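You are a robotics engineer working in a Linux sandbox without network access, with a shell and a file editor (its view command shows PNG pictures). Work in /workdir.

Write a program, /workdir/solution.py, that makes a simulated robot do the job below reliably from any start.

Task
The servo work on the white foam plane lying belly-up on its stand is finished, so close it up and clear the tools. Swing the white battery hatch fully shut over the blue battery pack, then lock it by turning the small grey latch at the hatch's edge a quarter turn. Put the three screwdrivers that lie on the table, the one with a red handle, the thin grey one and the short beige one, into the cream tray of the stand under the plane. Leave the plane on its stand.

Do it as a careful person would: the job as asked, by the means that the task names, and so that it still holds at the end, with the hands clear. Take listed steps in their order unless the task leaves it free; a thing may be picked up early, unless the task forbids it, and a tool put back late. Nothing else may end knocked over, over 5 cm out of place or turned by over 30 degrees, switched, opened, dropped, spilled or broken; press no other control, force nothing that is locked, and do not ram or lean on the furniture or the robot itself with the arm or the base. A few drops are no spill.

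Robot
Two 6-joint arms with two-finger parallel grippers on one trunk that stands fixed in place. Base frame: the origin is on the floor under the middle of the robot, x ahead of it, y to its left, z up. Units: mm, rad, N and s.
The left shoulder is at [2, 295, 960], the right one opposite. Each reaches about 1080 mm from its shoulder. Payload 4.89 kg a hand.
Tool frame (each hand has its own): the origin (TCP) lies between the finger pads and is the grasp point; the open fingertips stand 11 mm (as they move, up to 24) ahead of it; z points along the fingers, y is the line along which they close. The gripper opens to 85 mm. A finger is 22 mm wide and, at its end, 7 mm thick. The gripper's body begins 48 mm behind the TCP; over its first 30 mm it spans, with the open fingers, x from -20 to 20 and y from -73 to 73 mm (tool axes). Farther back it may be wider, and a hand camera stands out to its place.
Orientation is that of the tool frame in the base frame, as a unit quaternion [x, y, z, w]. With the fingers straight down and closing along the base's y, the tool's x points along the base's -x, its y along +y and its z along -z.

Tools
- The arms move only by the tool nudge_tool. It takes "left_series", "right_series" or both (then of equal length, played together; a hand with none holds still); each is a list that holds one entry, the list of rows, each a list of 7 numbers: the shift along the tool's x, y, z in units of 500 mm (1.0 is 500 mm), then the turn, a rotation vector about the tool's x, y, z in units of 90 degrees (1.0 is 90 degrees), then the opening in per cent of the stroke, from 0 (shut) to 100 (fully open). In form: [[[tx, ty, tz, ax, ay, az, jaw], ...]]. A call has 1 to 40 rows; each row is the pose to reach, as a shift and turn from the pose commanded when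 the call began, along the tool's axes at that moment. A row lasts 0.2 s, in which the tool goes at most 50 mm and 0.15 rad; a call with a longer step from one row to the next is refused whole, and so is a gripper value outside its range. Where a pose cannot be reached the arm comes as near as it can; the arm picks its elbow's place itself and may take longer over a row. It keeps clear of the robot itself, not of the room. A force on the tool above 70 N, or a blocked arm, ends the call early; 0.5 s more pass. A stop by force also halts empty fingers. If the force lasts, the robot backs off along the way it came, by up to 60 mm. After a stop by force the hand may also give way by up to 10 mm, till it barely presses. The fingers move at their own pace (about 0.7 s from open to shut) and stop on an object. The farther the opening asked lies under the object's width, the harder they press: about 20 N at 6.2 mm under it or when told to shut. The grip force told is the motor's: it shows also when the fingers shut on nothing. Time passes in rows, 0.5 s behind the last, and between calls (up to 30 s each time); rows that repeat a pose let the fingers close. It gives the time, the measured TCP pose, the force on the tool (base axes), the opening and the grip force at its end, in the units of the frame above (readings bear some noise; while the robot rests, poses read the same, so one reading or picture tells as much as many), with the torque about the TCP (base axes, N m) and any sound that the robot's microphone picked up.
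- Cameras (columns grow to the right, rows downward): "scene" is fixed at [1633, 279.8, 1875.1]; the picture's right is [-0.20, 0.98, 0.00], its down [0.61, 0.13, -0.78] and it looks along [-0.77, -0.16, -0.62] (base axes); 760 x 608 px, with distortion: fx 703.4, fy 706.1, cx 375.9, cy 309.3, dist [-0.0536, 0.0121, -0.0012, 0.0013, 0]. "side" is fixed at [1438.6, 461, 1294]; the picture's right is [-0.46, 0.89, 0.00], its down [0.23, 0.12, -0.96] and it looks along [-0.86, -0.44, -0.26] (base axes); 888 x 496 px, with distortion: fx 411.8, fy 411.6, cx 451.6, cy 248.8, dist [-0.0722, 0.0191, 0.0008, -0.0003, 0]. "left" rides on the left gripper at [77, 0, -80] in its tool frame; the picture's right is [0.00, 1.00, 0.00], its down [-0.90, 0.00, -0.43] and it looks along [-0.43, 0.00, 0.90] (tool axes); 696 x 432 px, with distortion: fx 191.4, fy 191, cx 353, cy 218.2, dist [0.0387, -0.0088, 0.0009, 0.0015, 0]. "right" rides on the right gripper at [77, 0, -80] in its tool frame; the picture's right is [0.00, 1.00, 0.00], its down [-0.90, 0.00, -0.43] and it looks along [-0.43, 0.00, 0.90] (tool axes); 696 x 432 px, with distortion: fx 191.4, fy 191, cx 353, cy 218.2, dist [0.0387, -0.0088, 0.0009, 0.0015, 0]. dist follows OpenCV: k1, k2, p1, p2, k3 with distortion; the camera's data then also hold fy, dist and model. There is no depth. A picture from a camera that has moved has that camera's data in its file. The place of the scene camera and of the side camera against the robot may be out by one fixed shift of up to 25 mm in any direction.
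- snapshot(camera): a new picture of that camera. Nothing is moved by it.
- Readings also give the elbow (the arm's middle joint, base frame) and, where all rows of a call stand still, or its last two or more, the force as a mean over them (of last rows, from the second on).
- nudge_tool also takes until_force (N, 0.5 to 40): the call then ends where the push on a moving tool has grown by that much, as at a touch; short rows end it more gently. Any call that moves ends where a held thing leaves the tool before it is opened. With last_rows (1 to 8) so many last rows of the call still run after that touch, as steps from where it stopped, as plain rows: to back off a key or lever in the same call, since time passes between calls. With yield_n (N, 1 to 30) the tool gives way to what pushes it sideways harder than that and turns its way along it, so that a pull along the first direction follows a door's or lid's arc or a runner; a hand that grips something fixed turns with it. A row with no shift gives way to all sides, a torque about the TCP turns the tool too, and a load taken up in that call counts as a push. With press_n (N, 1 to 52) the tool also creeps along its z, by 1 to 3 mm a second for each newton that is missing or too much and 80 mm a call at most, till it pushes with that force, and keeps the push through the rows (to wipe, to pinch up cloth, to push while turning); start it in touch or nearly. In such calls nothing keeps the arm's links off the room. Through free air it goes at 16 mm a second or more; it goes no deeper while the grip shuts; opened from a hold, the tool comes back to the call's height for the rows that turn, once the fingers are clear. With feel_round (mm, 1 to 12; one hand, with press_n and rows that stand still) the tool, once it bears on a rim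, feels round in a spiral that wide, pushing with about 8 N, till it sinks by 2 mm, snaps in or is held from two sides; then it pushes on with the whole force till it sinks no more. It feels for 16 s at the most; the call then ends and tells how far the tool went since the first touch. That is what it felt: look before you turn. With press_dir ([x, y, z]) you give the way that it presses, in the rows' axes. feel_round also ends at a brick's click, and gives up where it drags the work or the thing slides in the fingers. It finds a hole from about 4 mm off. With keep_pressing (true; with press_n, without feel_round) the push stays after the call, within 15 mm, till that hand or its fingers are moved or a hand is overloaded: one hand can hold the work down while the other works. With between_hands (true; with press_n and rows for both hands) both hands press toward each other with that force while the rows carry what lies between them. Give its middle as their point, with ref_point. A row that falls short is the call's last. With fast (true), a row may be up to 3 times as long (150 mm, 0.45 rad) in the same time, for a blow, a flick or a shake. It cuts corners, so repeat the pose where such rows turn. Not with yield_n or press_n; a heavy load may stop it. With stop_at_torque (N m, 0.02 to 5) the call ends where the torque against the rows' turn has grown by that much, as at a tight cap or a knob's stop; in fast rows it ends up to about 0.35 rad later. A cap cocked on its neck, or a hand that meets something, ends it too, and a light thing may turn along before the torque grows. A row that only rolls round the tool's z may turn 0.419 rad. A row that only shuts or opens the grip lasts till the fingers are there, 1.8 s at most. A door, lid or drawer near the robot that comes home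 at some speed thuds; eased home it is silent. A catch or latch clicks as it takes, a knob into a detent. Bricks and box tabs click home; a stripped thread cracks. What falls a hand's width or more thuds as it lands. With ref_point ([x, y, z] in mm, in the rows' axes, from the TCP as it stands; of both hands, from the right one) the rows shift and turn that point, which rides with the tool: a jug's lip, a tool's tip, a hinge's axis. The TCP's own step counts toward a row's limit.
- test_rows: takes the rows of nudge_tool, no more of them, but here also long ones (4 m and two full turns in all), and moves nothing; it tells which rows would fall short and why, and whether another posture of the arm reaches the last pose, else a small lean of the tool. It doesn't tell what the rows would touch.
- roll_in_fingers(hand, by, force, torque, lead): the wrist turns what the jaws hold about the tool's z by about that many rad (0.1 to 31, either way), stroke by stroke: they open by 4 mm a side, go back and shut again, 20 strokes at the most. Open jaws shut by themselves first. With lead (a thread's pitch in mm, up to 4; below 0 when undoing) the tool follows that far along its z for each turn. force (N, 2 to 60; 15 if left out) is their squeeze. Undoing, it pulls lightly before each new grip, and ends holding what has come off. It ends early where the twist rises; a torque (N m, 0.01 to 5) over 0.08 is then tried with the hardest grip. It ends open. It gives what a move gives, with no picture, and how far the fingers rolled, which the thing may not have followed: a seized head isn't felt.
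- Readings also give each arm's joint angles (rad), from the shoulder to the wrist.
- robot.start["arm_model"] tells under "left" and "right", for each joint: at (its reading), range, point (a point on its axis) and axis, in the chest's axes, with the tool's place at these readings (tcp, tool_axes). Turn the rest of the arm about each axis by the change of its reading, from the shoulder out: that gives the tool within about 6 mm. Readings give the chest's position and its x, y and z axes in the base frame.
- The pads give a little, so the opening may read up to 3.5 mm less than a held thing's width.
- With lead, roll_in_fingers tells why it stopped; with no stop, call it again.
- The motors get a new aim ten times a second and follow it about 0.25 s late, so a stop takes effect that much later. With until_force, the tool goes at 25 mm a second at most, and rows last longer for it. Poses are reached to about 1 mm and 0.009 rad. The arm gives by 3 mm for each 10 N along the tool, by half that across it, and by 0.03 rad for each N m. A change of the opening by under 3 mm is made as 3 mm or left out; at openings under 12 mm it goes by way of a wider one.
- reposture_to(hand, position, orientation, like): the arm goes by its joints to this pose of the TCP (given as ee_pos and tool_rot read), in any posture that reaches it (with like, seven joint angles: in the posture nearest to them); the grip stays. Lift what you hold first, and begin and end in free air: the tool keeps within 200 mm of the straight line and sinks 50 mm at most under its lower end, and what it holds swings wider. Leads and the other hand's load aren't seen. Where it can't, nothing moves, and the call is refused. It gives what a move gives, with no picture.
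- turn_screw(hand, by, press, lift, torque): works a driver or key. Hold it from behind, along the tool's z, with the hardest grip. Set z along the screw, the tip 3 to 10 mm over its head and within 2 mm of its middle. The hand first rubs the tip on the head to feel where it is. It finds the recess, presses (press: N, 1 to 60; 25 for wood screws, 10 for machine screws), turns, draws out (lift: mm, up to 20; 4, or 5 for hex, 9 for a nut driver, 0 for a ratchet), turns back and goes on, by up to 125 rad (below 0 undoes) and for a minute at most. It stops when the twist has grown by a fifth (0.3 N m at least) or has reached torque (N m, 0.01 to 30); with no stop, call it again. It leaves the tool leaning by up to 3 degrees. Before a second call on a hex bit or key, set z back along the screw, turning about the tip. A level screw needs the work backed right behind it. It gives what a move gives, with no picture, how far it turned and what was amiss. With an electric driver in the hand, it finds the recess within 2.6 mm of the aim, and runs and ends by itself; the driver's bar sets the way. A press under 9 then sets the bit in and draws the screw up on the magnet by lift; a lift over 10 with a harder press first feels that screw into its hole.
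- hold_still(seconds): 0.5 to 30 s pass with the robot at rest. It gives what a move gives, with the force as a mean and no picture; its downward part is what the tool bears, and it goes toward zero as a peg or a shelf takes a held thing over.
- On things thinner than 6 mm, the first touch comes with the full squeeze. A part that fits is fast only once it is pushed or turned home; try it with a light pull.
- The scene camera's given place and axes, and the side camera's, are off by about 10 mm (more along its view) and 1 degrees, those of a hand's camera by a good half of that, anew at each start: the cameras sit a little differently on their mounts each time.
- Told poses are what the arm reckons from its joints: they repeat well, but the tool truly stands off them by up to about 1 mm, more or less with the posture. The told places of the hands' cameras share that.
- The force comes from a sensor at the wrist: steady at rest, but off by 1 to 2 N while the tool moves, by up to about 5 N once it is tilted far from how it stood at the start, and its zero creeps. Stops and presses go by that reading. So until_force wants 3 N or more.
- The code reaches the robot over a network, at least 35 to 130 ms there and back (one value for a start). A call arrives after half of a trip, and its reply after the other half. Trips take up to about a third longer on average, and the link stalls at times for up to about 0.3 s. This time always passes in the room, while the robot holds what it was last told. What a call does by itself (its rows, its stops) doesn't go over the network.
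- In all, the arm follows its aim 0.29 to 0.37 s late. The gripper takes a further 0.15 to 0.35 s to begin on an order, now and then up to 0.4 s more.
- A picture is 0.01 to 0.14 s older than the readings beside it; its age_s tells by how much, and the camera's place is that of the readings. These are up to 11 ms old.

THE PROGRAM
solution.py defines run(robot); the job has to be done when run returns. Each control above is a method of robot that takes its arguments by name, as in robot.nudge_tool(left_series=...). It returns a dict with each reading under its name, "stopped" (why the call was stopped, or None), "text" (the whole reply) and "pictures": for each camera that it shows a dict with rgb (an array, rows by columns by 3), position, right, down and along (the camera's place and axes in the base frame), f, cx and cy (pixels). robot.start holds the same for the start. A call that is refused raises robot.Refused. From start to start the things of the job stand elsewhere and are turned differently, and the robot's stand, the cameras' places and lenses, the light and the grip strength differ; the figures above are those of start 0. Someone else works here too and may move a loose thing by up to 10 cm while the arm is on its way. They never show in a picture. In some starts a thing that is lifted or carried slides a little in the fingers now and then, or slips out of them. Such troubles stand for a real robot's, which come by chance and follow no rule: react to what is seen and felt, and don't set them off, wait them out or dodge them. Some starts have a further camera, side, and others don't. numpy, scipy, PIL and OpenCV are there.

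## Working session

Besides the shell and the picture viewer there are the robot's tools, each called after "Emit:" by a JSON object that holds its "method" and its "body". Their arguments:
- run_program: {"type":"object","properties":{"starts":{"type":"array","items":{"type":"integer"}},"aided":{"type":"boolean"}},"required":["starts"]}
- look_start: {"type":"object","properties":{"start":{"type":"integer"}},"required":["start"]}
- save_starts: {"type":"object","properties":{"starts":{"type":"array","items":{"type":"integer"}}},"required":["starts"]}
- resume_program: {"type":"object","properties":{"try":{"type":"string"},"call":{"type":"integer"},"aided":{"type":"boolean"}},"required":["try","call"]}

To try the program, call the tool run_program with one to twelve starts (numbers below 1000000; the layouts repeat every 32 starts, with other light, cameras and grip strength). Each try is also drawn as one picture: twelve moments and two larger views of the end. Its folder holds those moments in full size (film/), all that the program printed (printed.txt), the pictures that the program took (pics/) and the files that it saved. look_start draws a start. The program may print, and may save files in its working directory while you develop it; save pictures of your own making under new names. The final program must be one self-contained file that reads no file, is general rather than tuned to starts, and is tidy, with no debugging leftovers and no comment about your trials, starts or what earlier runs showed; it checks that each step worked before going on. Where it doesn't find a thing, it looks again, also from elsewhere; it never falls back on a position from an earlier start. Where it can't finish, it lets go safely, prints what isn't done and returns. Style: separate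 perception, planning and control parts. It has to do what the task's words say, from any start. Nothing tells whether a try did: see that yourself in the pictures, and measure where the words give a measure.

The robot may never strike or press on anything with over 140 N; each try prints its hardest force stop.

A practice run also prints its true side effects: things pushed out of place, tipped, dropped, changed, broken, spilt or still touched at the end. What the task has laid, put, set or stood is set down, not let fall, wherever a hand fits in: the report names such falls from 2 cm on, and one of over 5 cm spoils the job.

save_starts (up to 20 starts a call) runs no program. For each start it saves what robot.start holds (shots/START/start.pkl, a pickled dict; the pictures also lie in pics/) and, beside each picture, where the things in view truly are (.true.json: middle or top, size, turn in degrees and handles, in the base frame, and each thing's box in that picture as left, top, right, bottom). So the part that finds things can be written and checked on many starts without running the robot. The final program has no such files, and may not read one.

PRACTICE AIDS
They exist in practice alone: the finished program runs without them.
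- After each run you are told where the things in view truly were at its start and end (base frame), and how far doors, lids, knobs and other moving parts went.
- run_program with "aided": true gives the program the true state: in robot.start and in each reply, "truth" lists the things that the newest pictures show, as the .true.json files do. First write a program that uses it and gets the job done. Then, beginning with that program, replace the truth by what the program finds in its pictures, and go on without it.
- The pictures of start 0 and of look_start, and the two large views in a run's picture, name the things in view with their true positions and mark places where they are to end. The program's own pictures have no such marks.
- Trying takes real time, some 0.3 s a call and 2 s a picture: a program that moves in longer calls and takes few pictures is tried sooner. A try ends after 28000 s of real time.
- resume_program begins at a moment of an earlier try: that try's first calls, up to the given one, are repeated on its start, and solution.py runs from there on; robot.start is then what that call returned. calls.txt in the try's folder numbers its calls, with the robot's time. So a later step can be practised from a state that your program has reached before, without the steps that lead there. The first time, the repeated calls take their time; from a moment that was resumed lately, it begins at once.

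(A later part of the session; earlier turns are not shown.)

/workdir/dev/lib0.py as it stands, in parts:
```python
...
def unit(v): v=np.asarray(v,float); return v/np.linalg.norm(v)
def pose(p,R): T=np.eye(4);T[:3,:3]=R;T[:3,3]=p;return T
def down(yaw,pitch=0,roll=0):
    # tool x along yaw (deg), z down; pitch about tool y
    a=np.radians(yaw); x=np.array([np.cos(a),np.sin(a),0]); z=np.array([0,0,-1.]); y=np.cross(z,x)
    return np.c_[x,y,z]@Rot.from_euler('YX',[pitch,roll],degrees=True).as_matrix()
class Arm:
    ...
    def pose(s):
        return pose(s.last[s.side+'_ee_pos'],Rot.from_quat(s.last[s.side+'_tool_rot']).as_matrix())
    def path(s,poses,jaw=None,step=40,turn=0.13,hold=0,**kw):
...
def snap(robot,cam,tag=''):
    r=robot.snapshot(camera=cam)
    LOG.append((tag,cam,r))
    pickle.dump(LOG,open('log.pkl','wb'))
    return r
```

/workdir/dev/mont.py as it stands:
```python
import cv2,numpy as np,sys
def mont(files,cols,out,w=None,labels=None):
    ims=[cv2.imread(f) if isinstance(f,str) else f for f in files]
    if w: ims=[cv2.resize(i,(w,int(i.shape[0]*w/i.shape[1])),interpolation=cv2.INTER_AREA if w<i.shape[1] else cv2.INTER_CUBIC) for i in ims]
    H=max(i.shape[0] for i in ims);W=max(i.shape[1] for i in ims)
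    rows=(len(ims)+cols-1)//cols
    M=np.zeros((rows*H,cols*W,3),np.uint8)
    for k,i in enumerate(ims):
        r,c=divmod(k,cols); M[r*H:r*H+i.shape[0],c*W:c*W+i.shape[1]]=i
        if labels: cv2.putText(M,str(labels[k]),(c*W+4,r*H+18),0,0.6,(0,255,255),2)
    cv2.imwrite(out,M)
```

View /workdir/out/a.png

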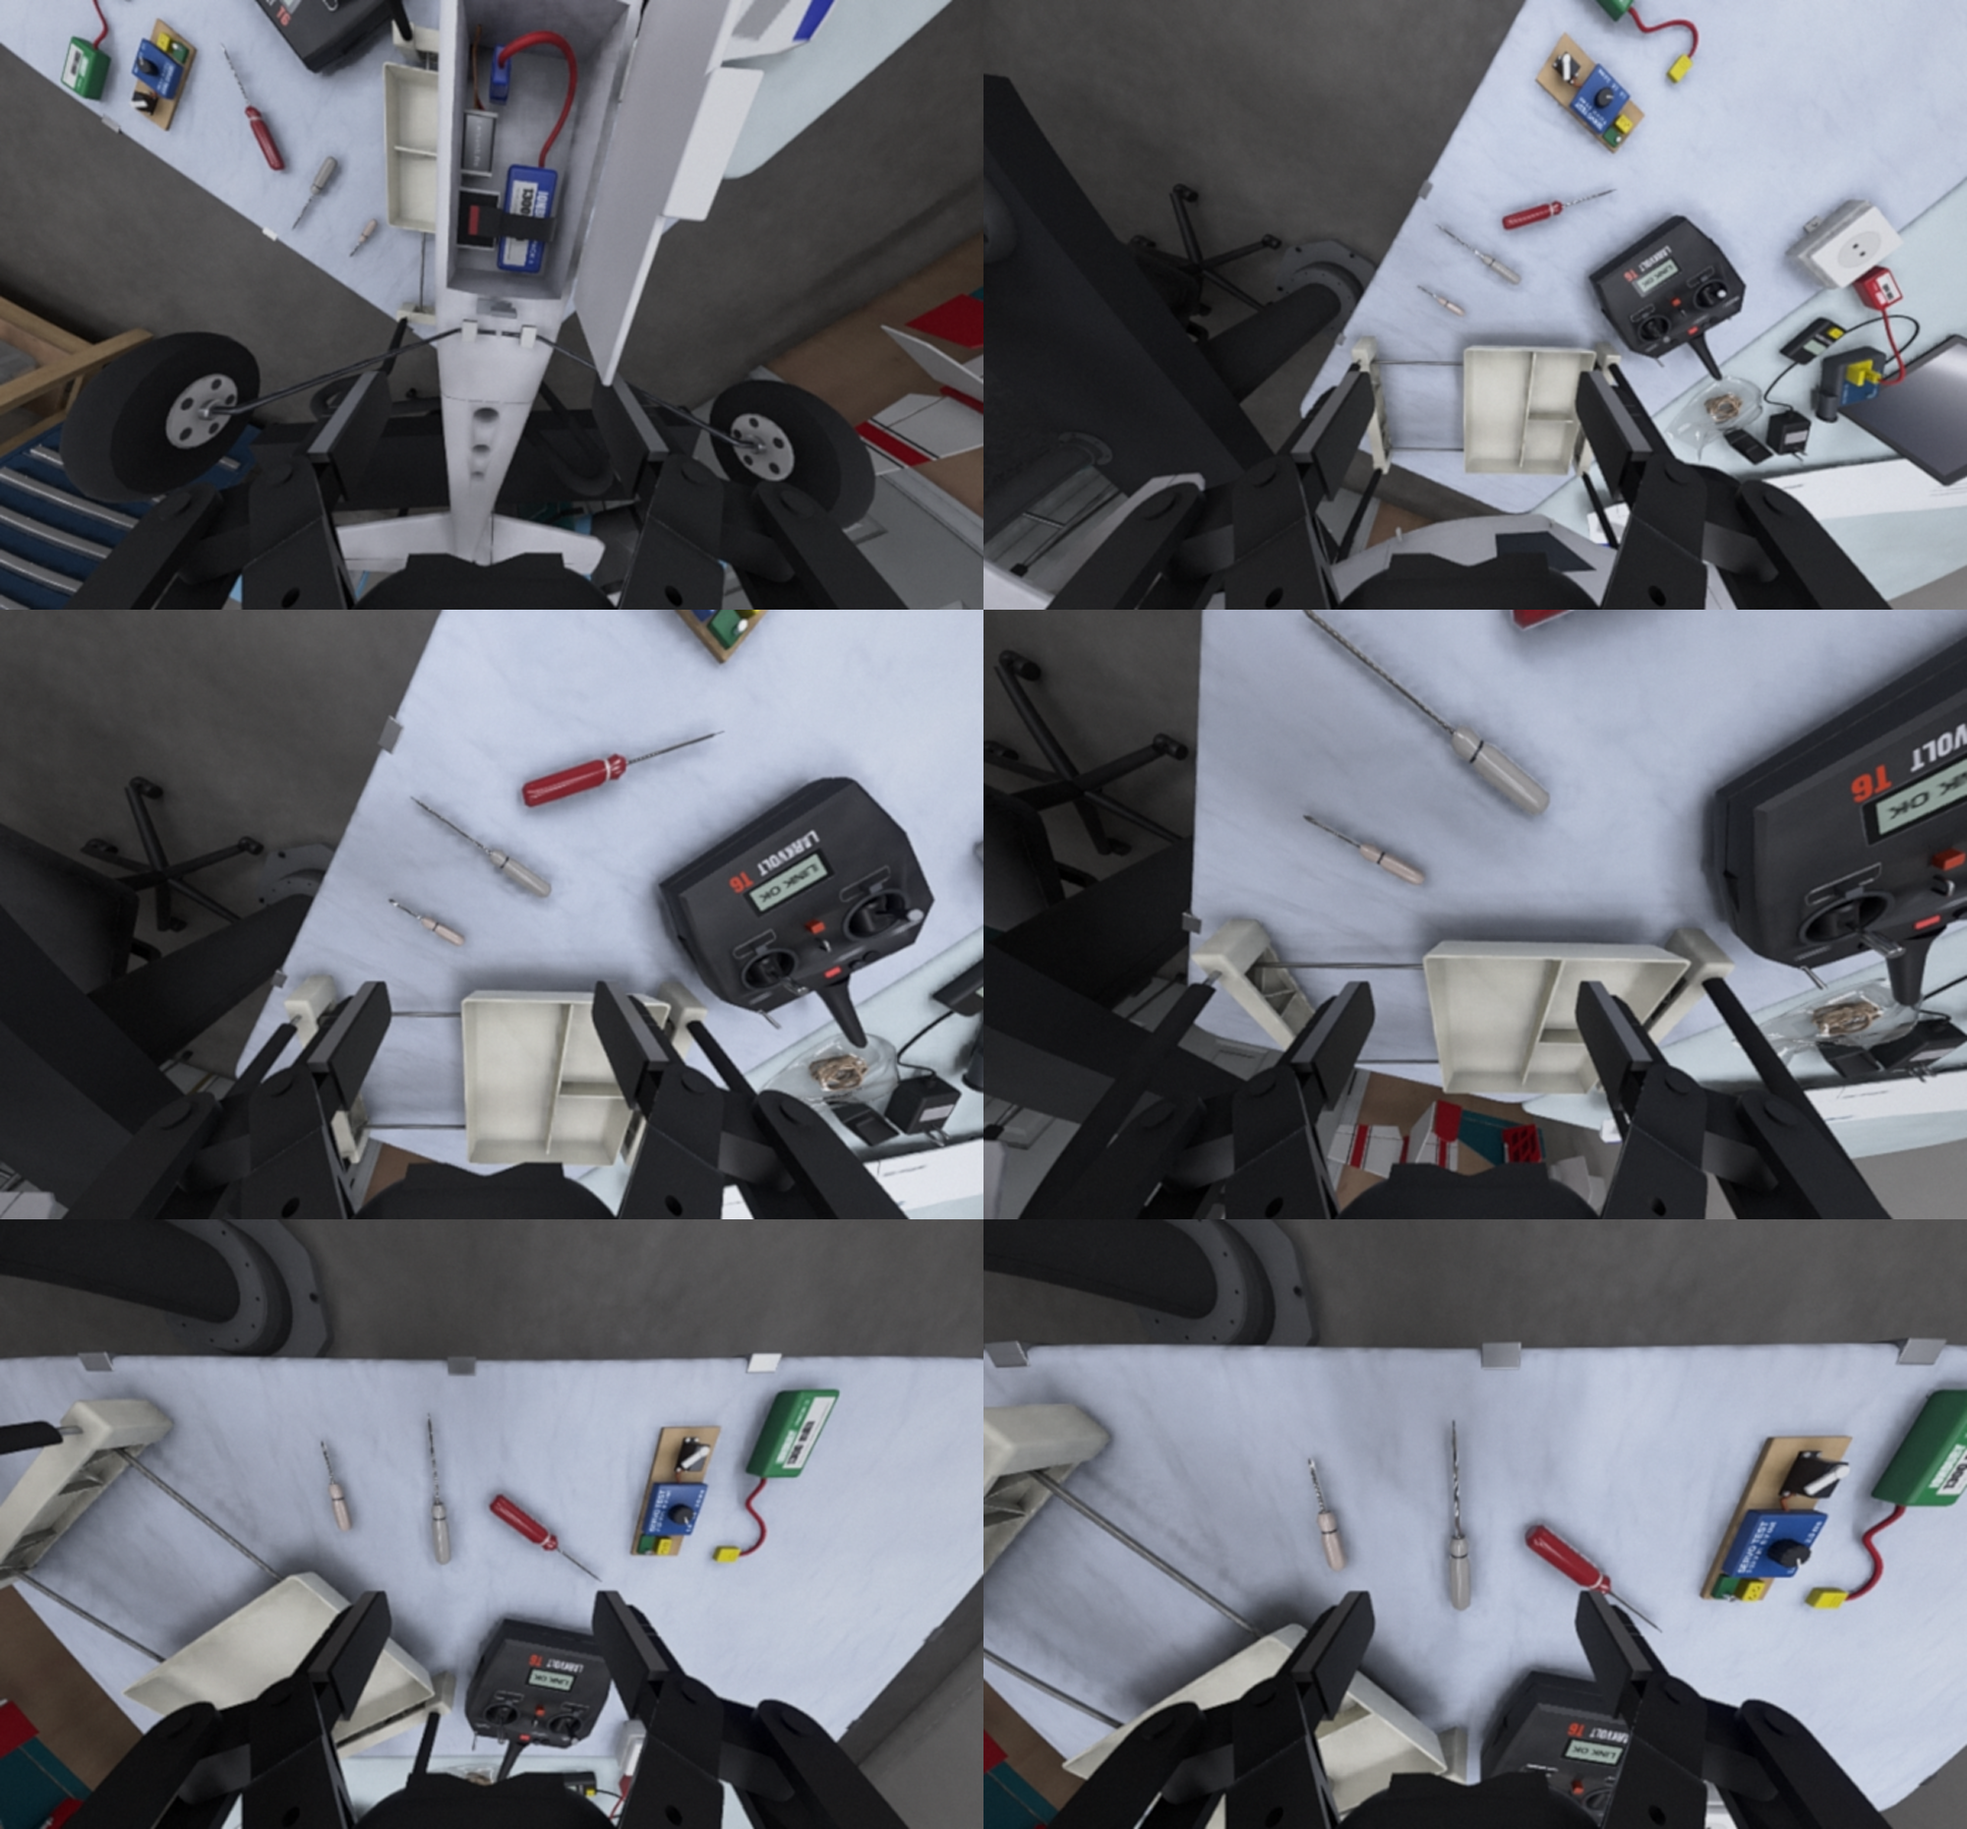

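View /workdir/out/b.png

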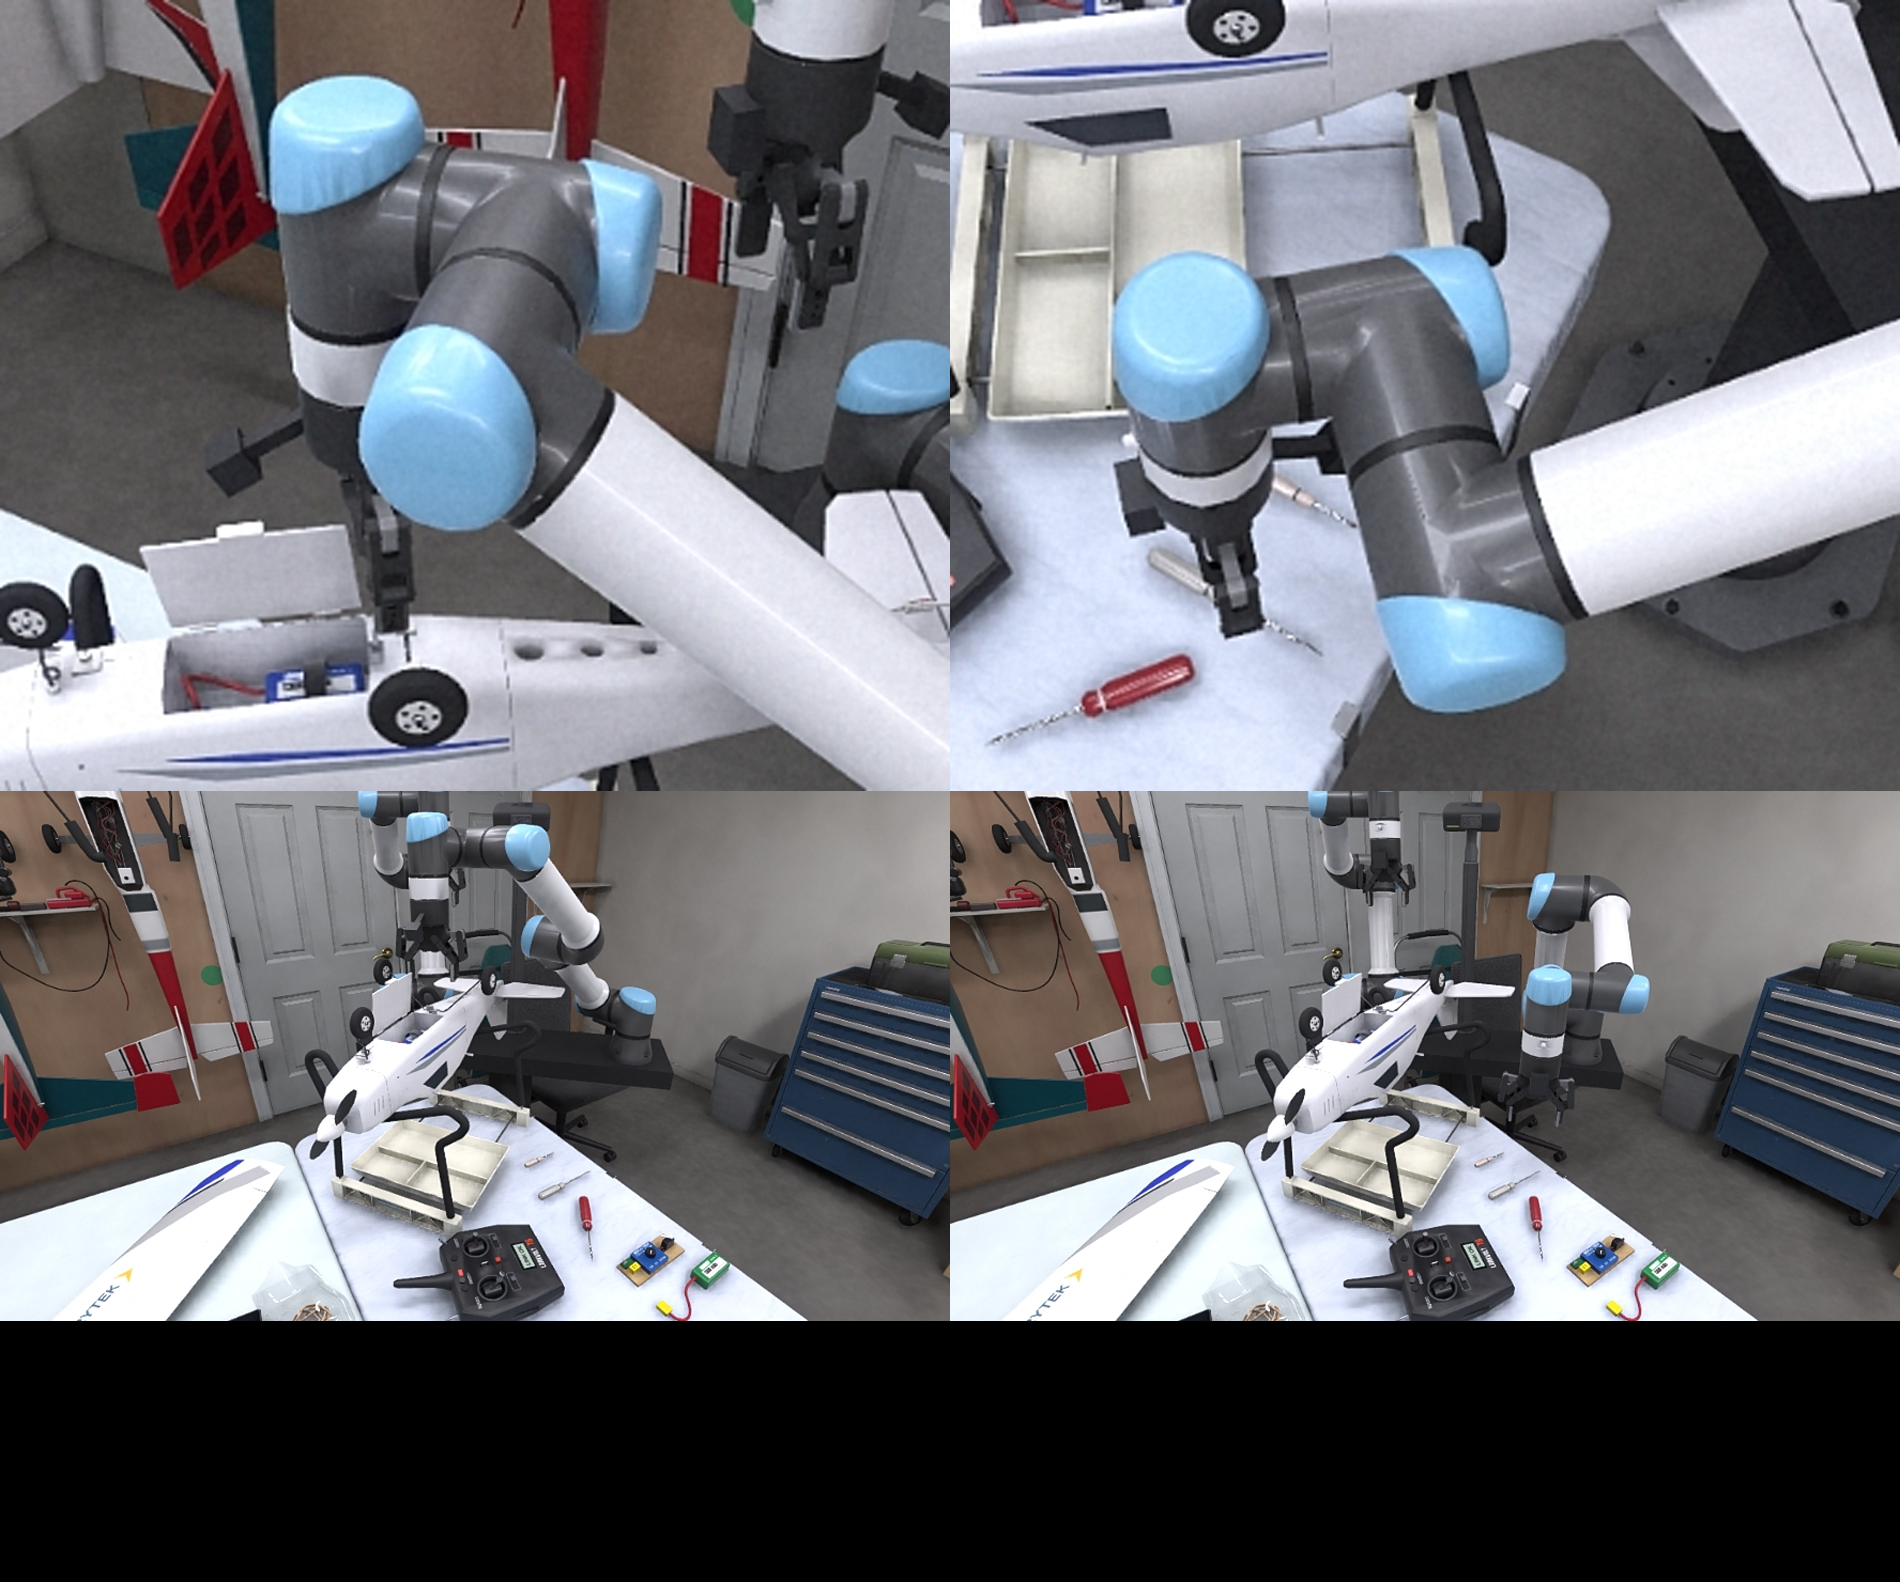

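```bash
cd /workdir; cat > dev/ex2.py <<'E'
def T_(r,name):
    for t in r['truth']:
        if t['name']==name: return t
def run(robot):
    A=Arm(robot,'right')
    lat=T_(robot.start,'hatch latch'); 
    y=unit([43,248,6]); x=unit([0.984,-0.1735,-0.047]); z=unit(np.cross(x,y)); x=np.cross(y,z)
    P=pose(np.array(lat['pivot'])+[0.3,0,0],np.c_[x,y,z])
    def pp(p,yaw,pitch=0,roll=0): return P@pose(p,down(yaw,pitch,roll))
    A.path([pp([-120,-60,190],180)],jaw=100); snap(robot,'right','open')
    for a in [([-40,0,160],180,0),([0,0,140],180,0),([40,0,130],180,15),([0,0,140],135,0),([0,0,140],90,0),([0,0,140],45,0),([0,0,140],0,0),([-20,0,150],0,-15),([0,0,140],90,0),([0,0,140],180,0),([0,0,140],240,0),([0,-20,140],270,0)]:
        A.path([pp(*a)]); snap(robot,'right','open')
    # shut the hatch
    A.path([pp([45,-75,125],270)],jaw=0,hold=3); snap(robot,'right','closedjaw')
    def arc(deg,r=62,off=3):
        a=np.radians(deg)
        c=np.array([45,-45.3+r*np.cos(a)-off*np.sin(a),-1.2+r*np.sin(a)+off*np.cos(a)])
        return pp(c+[0,-11,24],270)
    A.path([pp([45,-70,85],270)],step=20); snap(robot,'right','push')
    for degs in [(85,80,75,70),(65,60,55,50,45),(40,35,30,25),(20,15,10,6)]:
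        A.path([arc(d) for d in degs]); r=snap(robot,'scene','push'); print(T_(r,'battery hatch'))
    A.path([arc(-6)],until_force=4,step=2); r=snap(robot,'scene','push'); print(A.last['text'][-300:],T_(r,'battery hatch'))
    print(np.linalg.inv(P)@A.pose())
    A.path([pp([45,5,140],270)]); 
    A.path([pp([0,0,140],270)],jaw=100); r=snap(robot,'right','shut');print(T_(r,'battery hatch'))
    for a in [([0,0,130],180,0),([0,0,80],180,0),([20,0,50],180,0),([0,0,45],180,0),([0,0,130],180,0),([0,0,130],90,0),([0,0,130],0,0),([0,0,80],0,0),([-10,0,40],0,0),([0,0,80],0,-25),([0,0,130],0,0),([0,0,130],90,0)]:
        A.path([pp(*a)]); snap(robot,'right','shut')
    A.path([pp([0,0,60],90)],jaw=0,hold=3); snap(robot,'right','closedjaw')
    A.path([pp([0,0,45],90)]); snap(robot,'right','closedjaw');snap(robot,'side');snap(robot,'scene')
    A.path([pp([0,0,28],90)],until_force=3,step=2); print(np.linalg.inv(P)@A.pose()); snap(robot,'right','touch')
    A.path([pp([0,0,50],90)]);
    for j in (12,20,35,50,70):
        A.path([pp([0,0,50],90)],jaw=j,hold=3);snap(robot,'right','jaw')
E
cat dev/lib0.py dev/ex2.py > solution.py
```

```text
(no output)
```

Emit:
{"method": "run_program", "body": {"starts": [6], "aided": true}}

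```text
start 6: the program ran to its end; ended at 74 s after 86 calls; force stops 0; side effects: none; picture: runs/004_start6/film.png
truly, at the start (base frame, mm): battery hatch middle [721.0, -140.0, 1166.0], turned to 80.0 degrees (shut 0.0, open 165.0); hatch latch middle [650.0, -86.0, 1131.0], turned to 90.0 degrees (shut 0.0, open 90.0); flat screwdriver middle [836.0, 278.0, 770.0], turned 6.0 degrees; parts tray middle [741.0, -72.0, 797.0], turned 168.0 degrees; fine screwdriver middle [716.0, 232.0, 768.0], turned 135.0 degrees; pocket screwdriver middle [640.0, 166.0, 766.0], turned 135.0 degrees; elevator link adjuster middle [246.0, -55.0, 1092.0], turned to 360.0 degrees (shut 0.0, open 1080.0); left main wheel middle [603.0, -210.0, 1194.0], turned to -0.2 degrees (shut 0.0, open 360.0); right main wheel middle [646.0, 38.0, 1200.0], turned to -0.2 degrees (shut 0.0, open 360.0); elevator middle [209.0, -11.0, 1068.0], turned to 3.0 degrees (shut 0.0, open 30.0); rudder link adjuster middle [255.0, 10.0, 1033.0], turned to -360.0 degrees (shut 0.0, open 1080.0); foam trainer plane middle [589.0, -76.0, 1037.0], turned 170.0 degrees; battery strap middle [692.0, -115.0, 1086.0], its own corners [[696.0, -130.0, 1064.0], [680.0, -127.0, 1065.0], [688.0, -88.0, 1090.0], [704.0, -91.0, 1089.0]], 79% lying open; rudder middle [181.0, -3.0, 976.0], turned to -3.0 degrees (shut 0.0, open 35.0); battery pack middle [694.0, -108.0, 1074.0], turned 170.0 degrees
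truly, at the end (base frame, mm): battery hatch middle [726.0, -100.0, 1121.0], turned to -0.0 degrees (shut 0.0, open 165.0); hatch latch middle [650.0, -86.0, 1131.0], turned to 90.0 degrees (shut 0.0, open 90.0); flat screwdriver middle [836.0, 278.0, 770.0], turned 6.0 degrees; parts tray middle [741.0, -72.0, 797.0], turned 168.0 degrees; fine screwdriver middle [716.0, 232.0, 768.0], turned 135.0 degrees; pocket screwdriver middle [640.0, 166.0, 766.0], turned 135.0 degrees; foam trainer plane middle [589.0, -76.0, 1037.0], turned 170.0 degrees; left main wheel middle [603.0, -210.0, 1193.0], turned to -0.2 degrees (shut 0.0, open 360.0); right main wheel middle [646.0, 38.0, 1200.0], turned to -0.1 degrees (shut 0.0, open 360.0); battery lead middle [768.0, -120.0, 1089.0]; blue pack plug middle [778.0, -94.0, 1082.0], turned 170.0 degrees; steering clamp screw middle [849.0, -147.0, 1117.0], turned to 0.0 degrees (shut 0.0, open 360.0); nose wheel middle [873.0, -129.0, 1180.0], turned to -0.2 degrees (shut 0.0, open 360.0); nose gear middle [874.0, -134.0, 1151.0], turned to 0.0 degrees (shut 0.0, open 40.0); model stand middle [671.0, -69.0, 939.0], turned 168.0 degrees; elevator link adjuster middle [246.0, -55.0, 1092.0], turned to 360.0 degrees (shut 0.0, open 1080.0)
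truly, parts that move: battery hatch turns from 0 (shut) to 165 (open) degrees: 80 at the start, -0 to 80 on the way, -0 at the end; hatch latch turns from 0 (shut) to 90 (open) degrees: 90 at the start, 90 to 90 on the way, 90 at the end; elevator link adjuster turns from 0 (shut) to 1080 (open) degrees: 360 at the start, 360 to 360 on the way, 360 at the end; left main wheel turns from 0 (shut) to 360 (open) degrees: -0.2 at the start, -0.2 to -0.2 on the way, -0.2 at the end; right main wheel turns from 0 (shut) to 360 (open) degrees: -0.2 at the start, -0.2 to -0.1 on the way, -0.1 at the end; elevator turns from 0 (shut) to 30 (open) degrees: 3 at the start, 3 to 3 on the way, 3 at the end; rudder link adjuster turns from 0 (shut) to 1080 (open) degrees: -360 at the start, -360 to -360 on the way, -360 at the end; rudder turns from 0 (shut) to 35 (open) degrees: -3 at the start, -3 to -3 on the way, -3 at the end
 None []
right t 57.1 pos [656.0, -98.6, 1251.7] want [ 654.8  -93.1 1255.8] F [-0.8, -0.2, 0.6] Tq [0.03, -0.11, -0.01] open 85.3 0.1 q [0.274, 0.546, 0.0, 0.562, 1.065, 1.513, 3.061] stop None []
right t 59.7 pos [654.5, -93.5, 1256.4] want [ 654.8  -93.1 1255.8] F [-0.7, -1.2, -1.3] Tq [0.19, -0.08, -0.03] open 85.3 0.0 q [0.29, 0.55, 0.0, 0.55, 1.068, 1.534, 2.028] stop None []
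right t 61.5 pos [652.2, -90.7, 1185.9] want [ 651.8  -90.9 1185.9] F [-0.2, -0.2, -0.6] Tq [0.04, -0.01, 0.0] open 0.0 24.7 q [0.291, 0.459, 0.0, 0.881, 1.309, 1.525, 2.032] stop None []
right t 62.5 pos [651.1, -90.4, 1170.8] want [ 651.2  -90.4 1170.9] F [0.2, -0.7, -0.3] Tq [0.11, 0.03, -0.01] open 0.0 24.9 q [0.293, 0.447, 0.0, 0.939, 1.354, 1.525, 2.04] stop None []
right t 65.0 pos [650.9, -90.5, 1162.1] want [ 650.5  -89.9 1154. ] F [-0.6, -0.7, -0.1] Tq [0.1, -0.05, -0.01] open 0.0 24.7 q [0.293, 0.442, 0.0, 0.967, 1.377, 1.525, 2.032] stop stopped in row 7 (right hand): the force on the tool changed by as much as was asked; the commanded pose now lies on the row's line, as far along as the tool got []
[[-2.61900131e-03  9.99994260e-01 -2.14977619e-03  1.36548914e-01]
 [ 9.99995129e-01  2.62264199e-03  1.69244944e-03 -3.43962377e-01]
 [ 1.69807782e-03 -2.14533319e-03 -9.99996257e-01  3.61646657e+01]
 [ 0.00000000e+00  0.00000000e+00  0.00000000e+00  1.00000000e+00]]
right t 66.0 pos [651.3, -89.6, 1176.3] want [ 651.4  -90.6 1175.9] F [-0.9, -0.4, -0.4] Tq [0.07, -0.13, -0.02] open 0.0 25.1 q [0.297, 0.456, 0.0, 0.911, 1.332, 1.532, 2.037] stop None []
right t 67.4 pos [651.4, -90.8, 1175.5] want [ 651.4  -90.6 1175.9] F [-0.3, 0.0, -0.2] Tq [0.0, -0.05, -0.01] open 9.9 0.0 q [0.293, 0.445, 0.0, 0.93, 1.351, 1.529, 2.033] stop None []
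right t 69.0 pos [651.5, -90.7, 1176.0] want [ 651.4  -90.6 1175.9] F [-0.2, 0.0, -0.9] Tq [0.01, -0.01, 0.0] open 16.8 0.1 q [0.293, 0.452, 0.0, 0.915, 1.333, 1.531, 2.04] stop None []
right t 70.6 pos [651.4, -90.9, 1176.2] want [ 651.4  -90.6 1175.9] F [0.0, -0.4, -0.7] Tq [0.06, 0.01, -0.02] open 29.9 0.0 q [0.293, 0.454, 0.0, 0.915, 1.333, 1.531, 2.033] stop None []
right t 72.2 pos [651.6, -90.0, 1175.9] want [ 651.4  -90.6 1175.9] F [-0.6, -0.7, -0.7] Tq [0.11, -0.09, -0.03] open 42.9 0.1 q [0.291, 0.45, 0.0, 0.92, 1.34, 1.522, 2.03] stop None []
right t 73.8 pos [651.4, -90.7, 1175.9] want [ 651.4  -90.6 1175.9] F [-0.3, -0.5, 0.2] Tq [0.08, -0.03, -0.03] open 60.0 0.1 q [0.295, 0.449, 0.0, 0.925, 1.344, 1.531, 2.042] stop None []
```

```bash
cd /workdir; cut -c1-260 runs/004_start6/printed.txt | sed -n '1,45p' | sed 's/Tq.*open/open/'; ls runs/004_start6/pics/*.png | xargs -n1 basename | tr '\n' ' '
python3 -c "
import sys,json,pickle; sys.path.insert(0,'dev')
from mont import *
L=pickle.load(open('runs/004_start6/log.pkl','rb'))
ims=[(i,r['pictures'][c]['rgb'][...,::-1].copy()) for i,(t,c,r) in enumerate(L) if c=='right']
sel=[x for x in ims if x[0] in (0,1,2,3,5,7,8,12,14)]
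mont([x[1] for x in sel],3,'out/a.png',660,[x[0] for x in sel])
sel=[x for x in ims if x[0] in (20,21,22,23,24,26,27,28,29,30,33,37)]
mont([x[1] for x in sel],3,'out/b.png',660,[x[0] for x in sel])
"
```

```text
right t 1.7 pos [529.5, -133.2, 1320.1] want [ 528.9 -133.7 1319.9] F [-0.3, 0.5, -0.3] open 85.3 0.0 q [0.283, 0.23, 0.0, 0.829, 1.026, 1.531, 0.454] stop None []
right t 3.1 pos [615.9, -86.9, 1287.6] want [ 616.7  -87.3 1287.7] F [-0.2, -0.4, -0.4] open 85.3 0.1 q [0.314, 0.492, 0.0, 0.55, 1.011, 1.525, 0.483] stop None []
right t 4.3 pos [655.1, -94.3, 1265.6] want [ 655.2  -93.4 1265.8] F [0.0, -0.4, 0.0] open 85.3 0.0 q [0.286, 0.565, 0.0, 0.494, 1.031, 1.527, 0.456] stop None []
right t 5.5 pos [670.4, -96.5, 1260.9] want [ 694.2  -99.9 1253.9] F [-0.8, -0.9, -0.7] open 85.3 0.1 q [0.265, 0.785, 0.0, 0.087, 0.761, 1.492, 0.431] stop None []
right t 7.7 pos [654.8, -93.0, 1266.1] want [ 655.2  -93.4 1265.8] F [0.3, -0.4, -0.3] open 85.3 0.0 q [0.288, 0.576, 0.0, 0.475, 1.018, 1.529, 1.246] stop None []
right t 9.8 pos [655.3, -93.5, 1265.8] want [ 655.2  -93.4 1265.8] F [-0.5, -0.4, 0.0] open 85.3 0.1 q [0.286, 0.571, 0.0, 0.487, 1.026, 1.527, 2.028] stop None []
right t 12.0 pos [654.6, -93.3, 1265.5] want [ 655.2  -93.4 1265.8] F [-0.1, -0.3, -0.1] open 85.3 0.1 q [0.29, 0.572, 0.0, 0.483, 1.023, 1.534, 2.819] stop None []
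right t 13.4 pos [655.1, -94.5, 1265.4] want [ 655.2  -93.4 1265.8] F [-0.6, 0.0, 1.0] open 85.3 0.0 q [0.284, 0.567, 0.0, 0.49, 1.026, 1.524, 3.058] stop None []
right t 14.3 pos [655.5, -96.2, 1266.4] want [ 635.9  -90.3 1276.7] F [-0.4, 0.0, -0.4] open 85.3 0.0 q [0.281, 0.576, 0.0, 0.473, 1.011, 1.518, 3.061] stop None []
right t 16.9 pos [654.5, -93.1, 1265.5] want [ 655.2  -93.4 1265.8] F [0.6, 0.0, -0.8] open 85.3 0.1 q [0.288, 0.567, 0.0, 0.492, 1.028, 1.527, 2.025] stop None []
right t 20.3 pos [655.4, -93.3, 1266.2] want [ 655.2  -93.4 1265.8] F [-0.9, 0.4, -0.6] open 85.3 0.1 q [0.288, 0.576, 0.0, 0.473, 1.018, 1.529, 0.459] stop None []
right t 22.9 pos [655.9, -93.9, 1265.0] want [ 655.2  -93.4 1265.8] F [-0.6, -0.1, 0.2] open 85.3 0.1 q [0.286, 0.576, 0.0, 0.478, 1.019, 1.527, -0.588] stop None []
right t 24.6 pos [651.2, -113.1, 1265.5] want [ 651.8 -113.1 1265.3] F [0.3, 0.0, -1.0] open 85.3 0.0 q [0.26, 0.515, 0.0, 0.578, 1.063, 1.527, -1.143] stop None []
right t 26.4 pos [686.0, -174.8, 1247.8] want [ 686.1 -174.4 1246.9] F [-0.4, -0.4, 0.0] open 0.0 25.3 q [0.161, 0.52, 0.0, 0.618, 1.098, 1.536, -1.236] stop None []
right t 27.8 pos [685.0, -168.3, 1206.8] want [ 685.2 -168.3 1207.1] F [0.1, 0.1, 0.1] open 0.0 25.0 q [0.168, 0.463, 0.0, 0.822, 1.255, 1.531, -1.236] stop None []
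right t 29.4 pos [691.6, -136.2, 1204.4] want [ 690.6 -136.6 1205. ] F [-0.8, -0.4, -0.8] open 0.0 25.0 q [0.211, 0.524, 0.0, 0.731, 1.222, 1.527, -1.185] stop None []
{'name': 'battery hatch', 'centre': [723.0, -133.0, 1165.0], 'handles': [[727.0, -125.0, 1207.0]], 'moves': 'turns', 'axis': [0.98, -0.17, -0.05], 'pivot': [719.0, -147.0, 1120.0], 'now': 71.1, 'shut_open': [0.0, 165.0]}
right t 31.1 pos [693.2, -112.6, 1192.3] want [ 694.  -113.2 1192.2] F [-0.1, -1.4, -0.3] open 0.0 25.3 q [0.248, 0.557, 0.0, 0.712, 1.229, 1.534, -1.157] stop None []
{'name': 'battery hatch', 'centre': [725.0, -116.0, 1155.0], 'handles': [[732.0, -91.0, 1190.0]], 'moves': 'turns', 'axis': [0.98, -0.17, -0.05], 'pivot': [719.0, -147.0, 1120.0], 'now': 46.4, 'shut_open': [0.0, 165.0]}
right t 32.7 pos [696.5, -99.8, 1175.5] want [ 695.5  -99.6 1175.5] F [-0.3, -0.3, -0.1] open 0.0 25.3 q [0.262, 0.564, 0.0, 0.747, 1.276, 1.527, -1.134] stop None []
{'name': 'battery hatch', 'centre': [726.0, -106.0, 1142.0], 'handles': [[734.0, -71.0, 1167.0]], 'moves': 'turns', 'axis': [0.98, -0.17, -0.05], 'pivot': [719.0, -147.0, 1120.0], 'now': 26.7, 'shut_open': [0.0, 165.0]}
right t 34.3 pos [695.5, -92.4, 1156.1] want [ 695.8  -92.7 1156.2] F [-1.0, -0.7, -0.2] open 0.0 24.9 q [0.272, 0.557, 0.0, 0.81, 1.332, 1.525, -1.133] stop None []
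{'name': 'battery hatch', 'centre': [726.0, -101.0, 1127.0], 'handles': [[735.0, -60.0, 1139.0]], 'moves': 'turns', 'axis': [0.98, -0.17, -0.05], 'pivot': [719.0, -147.0, 1120.0], 'now': 7.6, 'shut_open': [0.0, 165.0]}
right t 36.6 pos [695.2, -92.6, 1147.8] want [ 695.4  -91.6 1143.3] F [-1.0, -0.9, 0.2] open 0.0 20.7 q [0.274, 0.545, 0.0, 0.85, 1.368, 1.531, -1.122] stop stopped in row 7 (right hand): the force on the tool changed by as much as was as
tool's z of: [4.189, -1.92]
chest position: [-0.0, 0.1, 960.1]
chest axes: [[1.0, 0.0, 0.0], [0.0, 1.0, 0.0], [0.0, 0.0, 1.0]]
heard: thud
stopped in row 7 (right hand): the force on the tool changed by as much as was asked; the commanded pose now lies on the row's line, as far along as the tool got {'name': 'battery hatch', 'centre': [726.0, -100.0, 1121.0], 'handles': [[735.0, -58.0, 1127.0]], 
[[-4.41711106e-03 -9.99969911e-01  6.37705076e-03  4.47723320e+01]
 [-9.99986831e-01  4.43366930e-03  2.58473876e-03  4.81269298e+00]
 [-2.61293472e-03 -6.36554970e-03 -9.99976326e-01  2.38177723e+01]
 [ 0.00000000e+00  0.00000000e+00  0.00000000e+00  1.00000000e+00]]
right t 38.2 pos [699.7, -96.1, 1258.0] want [ 700.4  -96.1 1263.8] F [0.2, -0.1, -0.5] open 0.0 25.0 q [0.267, 0.815, 0.0, 0.061, 0.845, 1.529, -1.136] stop None []
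right t 39.3 pos [655.0, -93.1, 1265.9] want [ 655.2  -93.4 1265.8] F [0.1, -0.8, -0.2] open 85.3 0.0 q [0.29, 0.578, 0.0, 0.473, 1.014, 1.531, -1.115] stop None []
{'name': 'battery hatch', 'centre': [726.0, -100.0, 1121.0], 'handles': [[735.0, -58.0, 1127.0]], 'moves': 'turns', 'axis': [0.98, -0.17, -0.05], 'pivot': [719.0, -147.0, 1120.0], 'now': -0.0, 'shut_open': [0.0, 165.0]}
right t 42.6 pos [654.5, -93.2, 1255.4] want [ 654.8  -93.1 1255.8] F [0.5, -0.2, -0.3] open 85.3 0.1 q [0.288, 0.543, 0.0, 0.56, 1.077, 1.529, 0.459] stop None []
right t 43.8 pos [652.2, -91.5, 1205.7] want [ 652.7  -91.5 1205.9] F [-0.3, 0.1, 0.6] open 85.3 0.1 q [0.291, 0.475, 0.0, 0.805, 1.248, 1.527, 0.463] stop None []
right t 44.8 pos [671.3, -93.6, 1176.0] want [ 671.1  -94.  1175. ] F [-1.5, -0.6, 0.1] open 85.3 0.0 q [0.279, 0.499, 0.0, 0.846, 1.312, 1.527, 0.452] stop None []
right t 45.8 pos [651.6, -91.0, 1169.7] want [ 651.2  -90.4 1170.9] F [-0.6, 0.0, 0.0] open 85.3 0.1 q [0.293, 0.447, 0.0, 0.941, 1.356, 1.527, 0.456] stop None []
right t 47.2 pos [654.3, -92.5, 1256.2] want [ 654.8  -93.1 1255.8] F [0.1, 0.0, -0.1] open 85.3 0.0 q [0.29, 0.545, 0.0, 0.559, 1.073, 1.527, 0.461] stop None []
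right t 50.6 pos [654.7, -93.2, 1255.9] want [ 654.8  -93.1 1255.8] F [-1.4, -0.5, -0.1] open 85.3 0.0 q [0.288, 0.552, 0.0, 0.546, 1.063, 1.527, 2.03] stop None []
right t 53.1 pos [655.2, -94.1, 1255.7] want [ 654.8  -93.1 1255.8] F [-0.7, 0.2, -0.9] open 85.3 0.1 q [0.286, 0.55, 0.0, 0.548, 1.065, 1.529, 3.06] stop None []
right t 54.1 pos [655.5, -95.0, 1254.8] want [ 652.7  -91.5 1205.9] F [-0.4, -0.1, -0.3] open 85.3 0.1 q [0.284, 0.548, 0.0, 0.553, 1.068, 1.529, 3.063] stop None []
right t 55.1 pos [655.4, -96.9, 1252.7] want [ 641.1  -88.6 1166.4] F [-0.2, 0.8, -0.4] open 85.3 0.2 q [0.281, 0.546, 0.0, 0.56, 1.066, 1.525, 3.061] stop None []
000_left.png 000_right.png 000_scene.png 000_side.png 002_right.png 004_right.png 006_right.png 009_right.png 011_right.png 013_right.png 016_right.png 018_right.png 020_right.png 022_right.png 025_right.png 027_right.png 029_right.png 032_right.png 034_right.png 036_scene.png 038_scene.png 040_scene.png 042_scene.png 044_scene.png 047_right.png 050_right.png 052_right.png 054_right.png 056_right.png 058_right.png 061_right.png 063_right.png 065_right.png 067_right.png 070_right.png 072_right.png 074_right.png 077_right.png 079_right.png 080_side.png 081_scene.png 083_right.png 086_right.png 089_right.png 091_right.png 093_right.png 095_right.png 
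```

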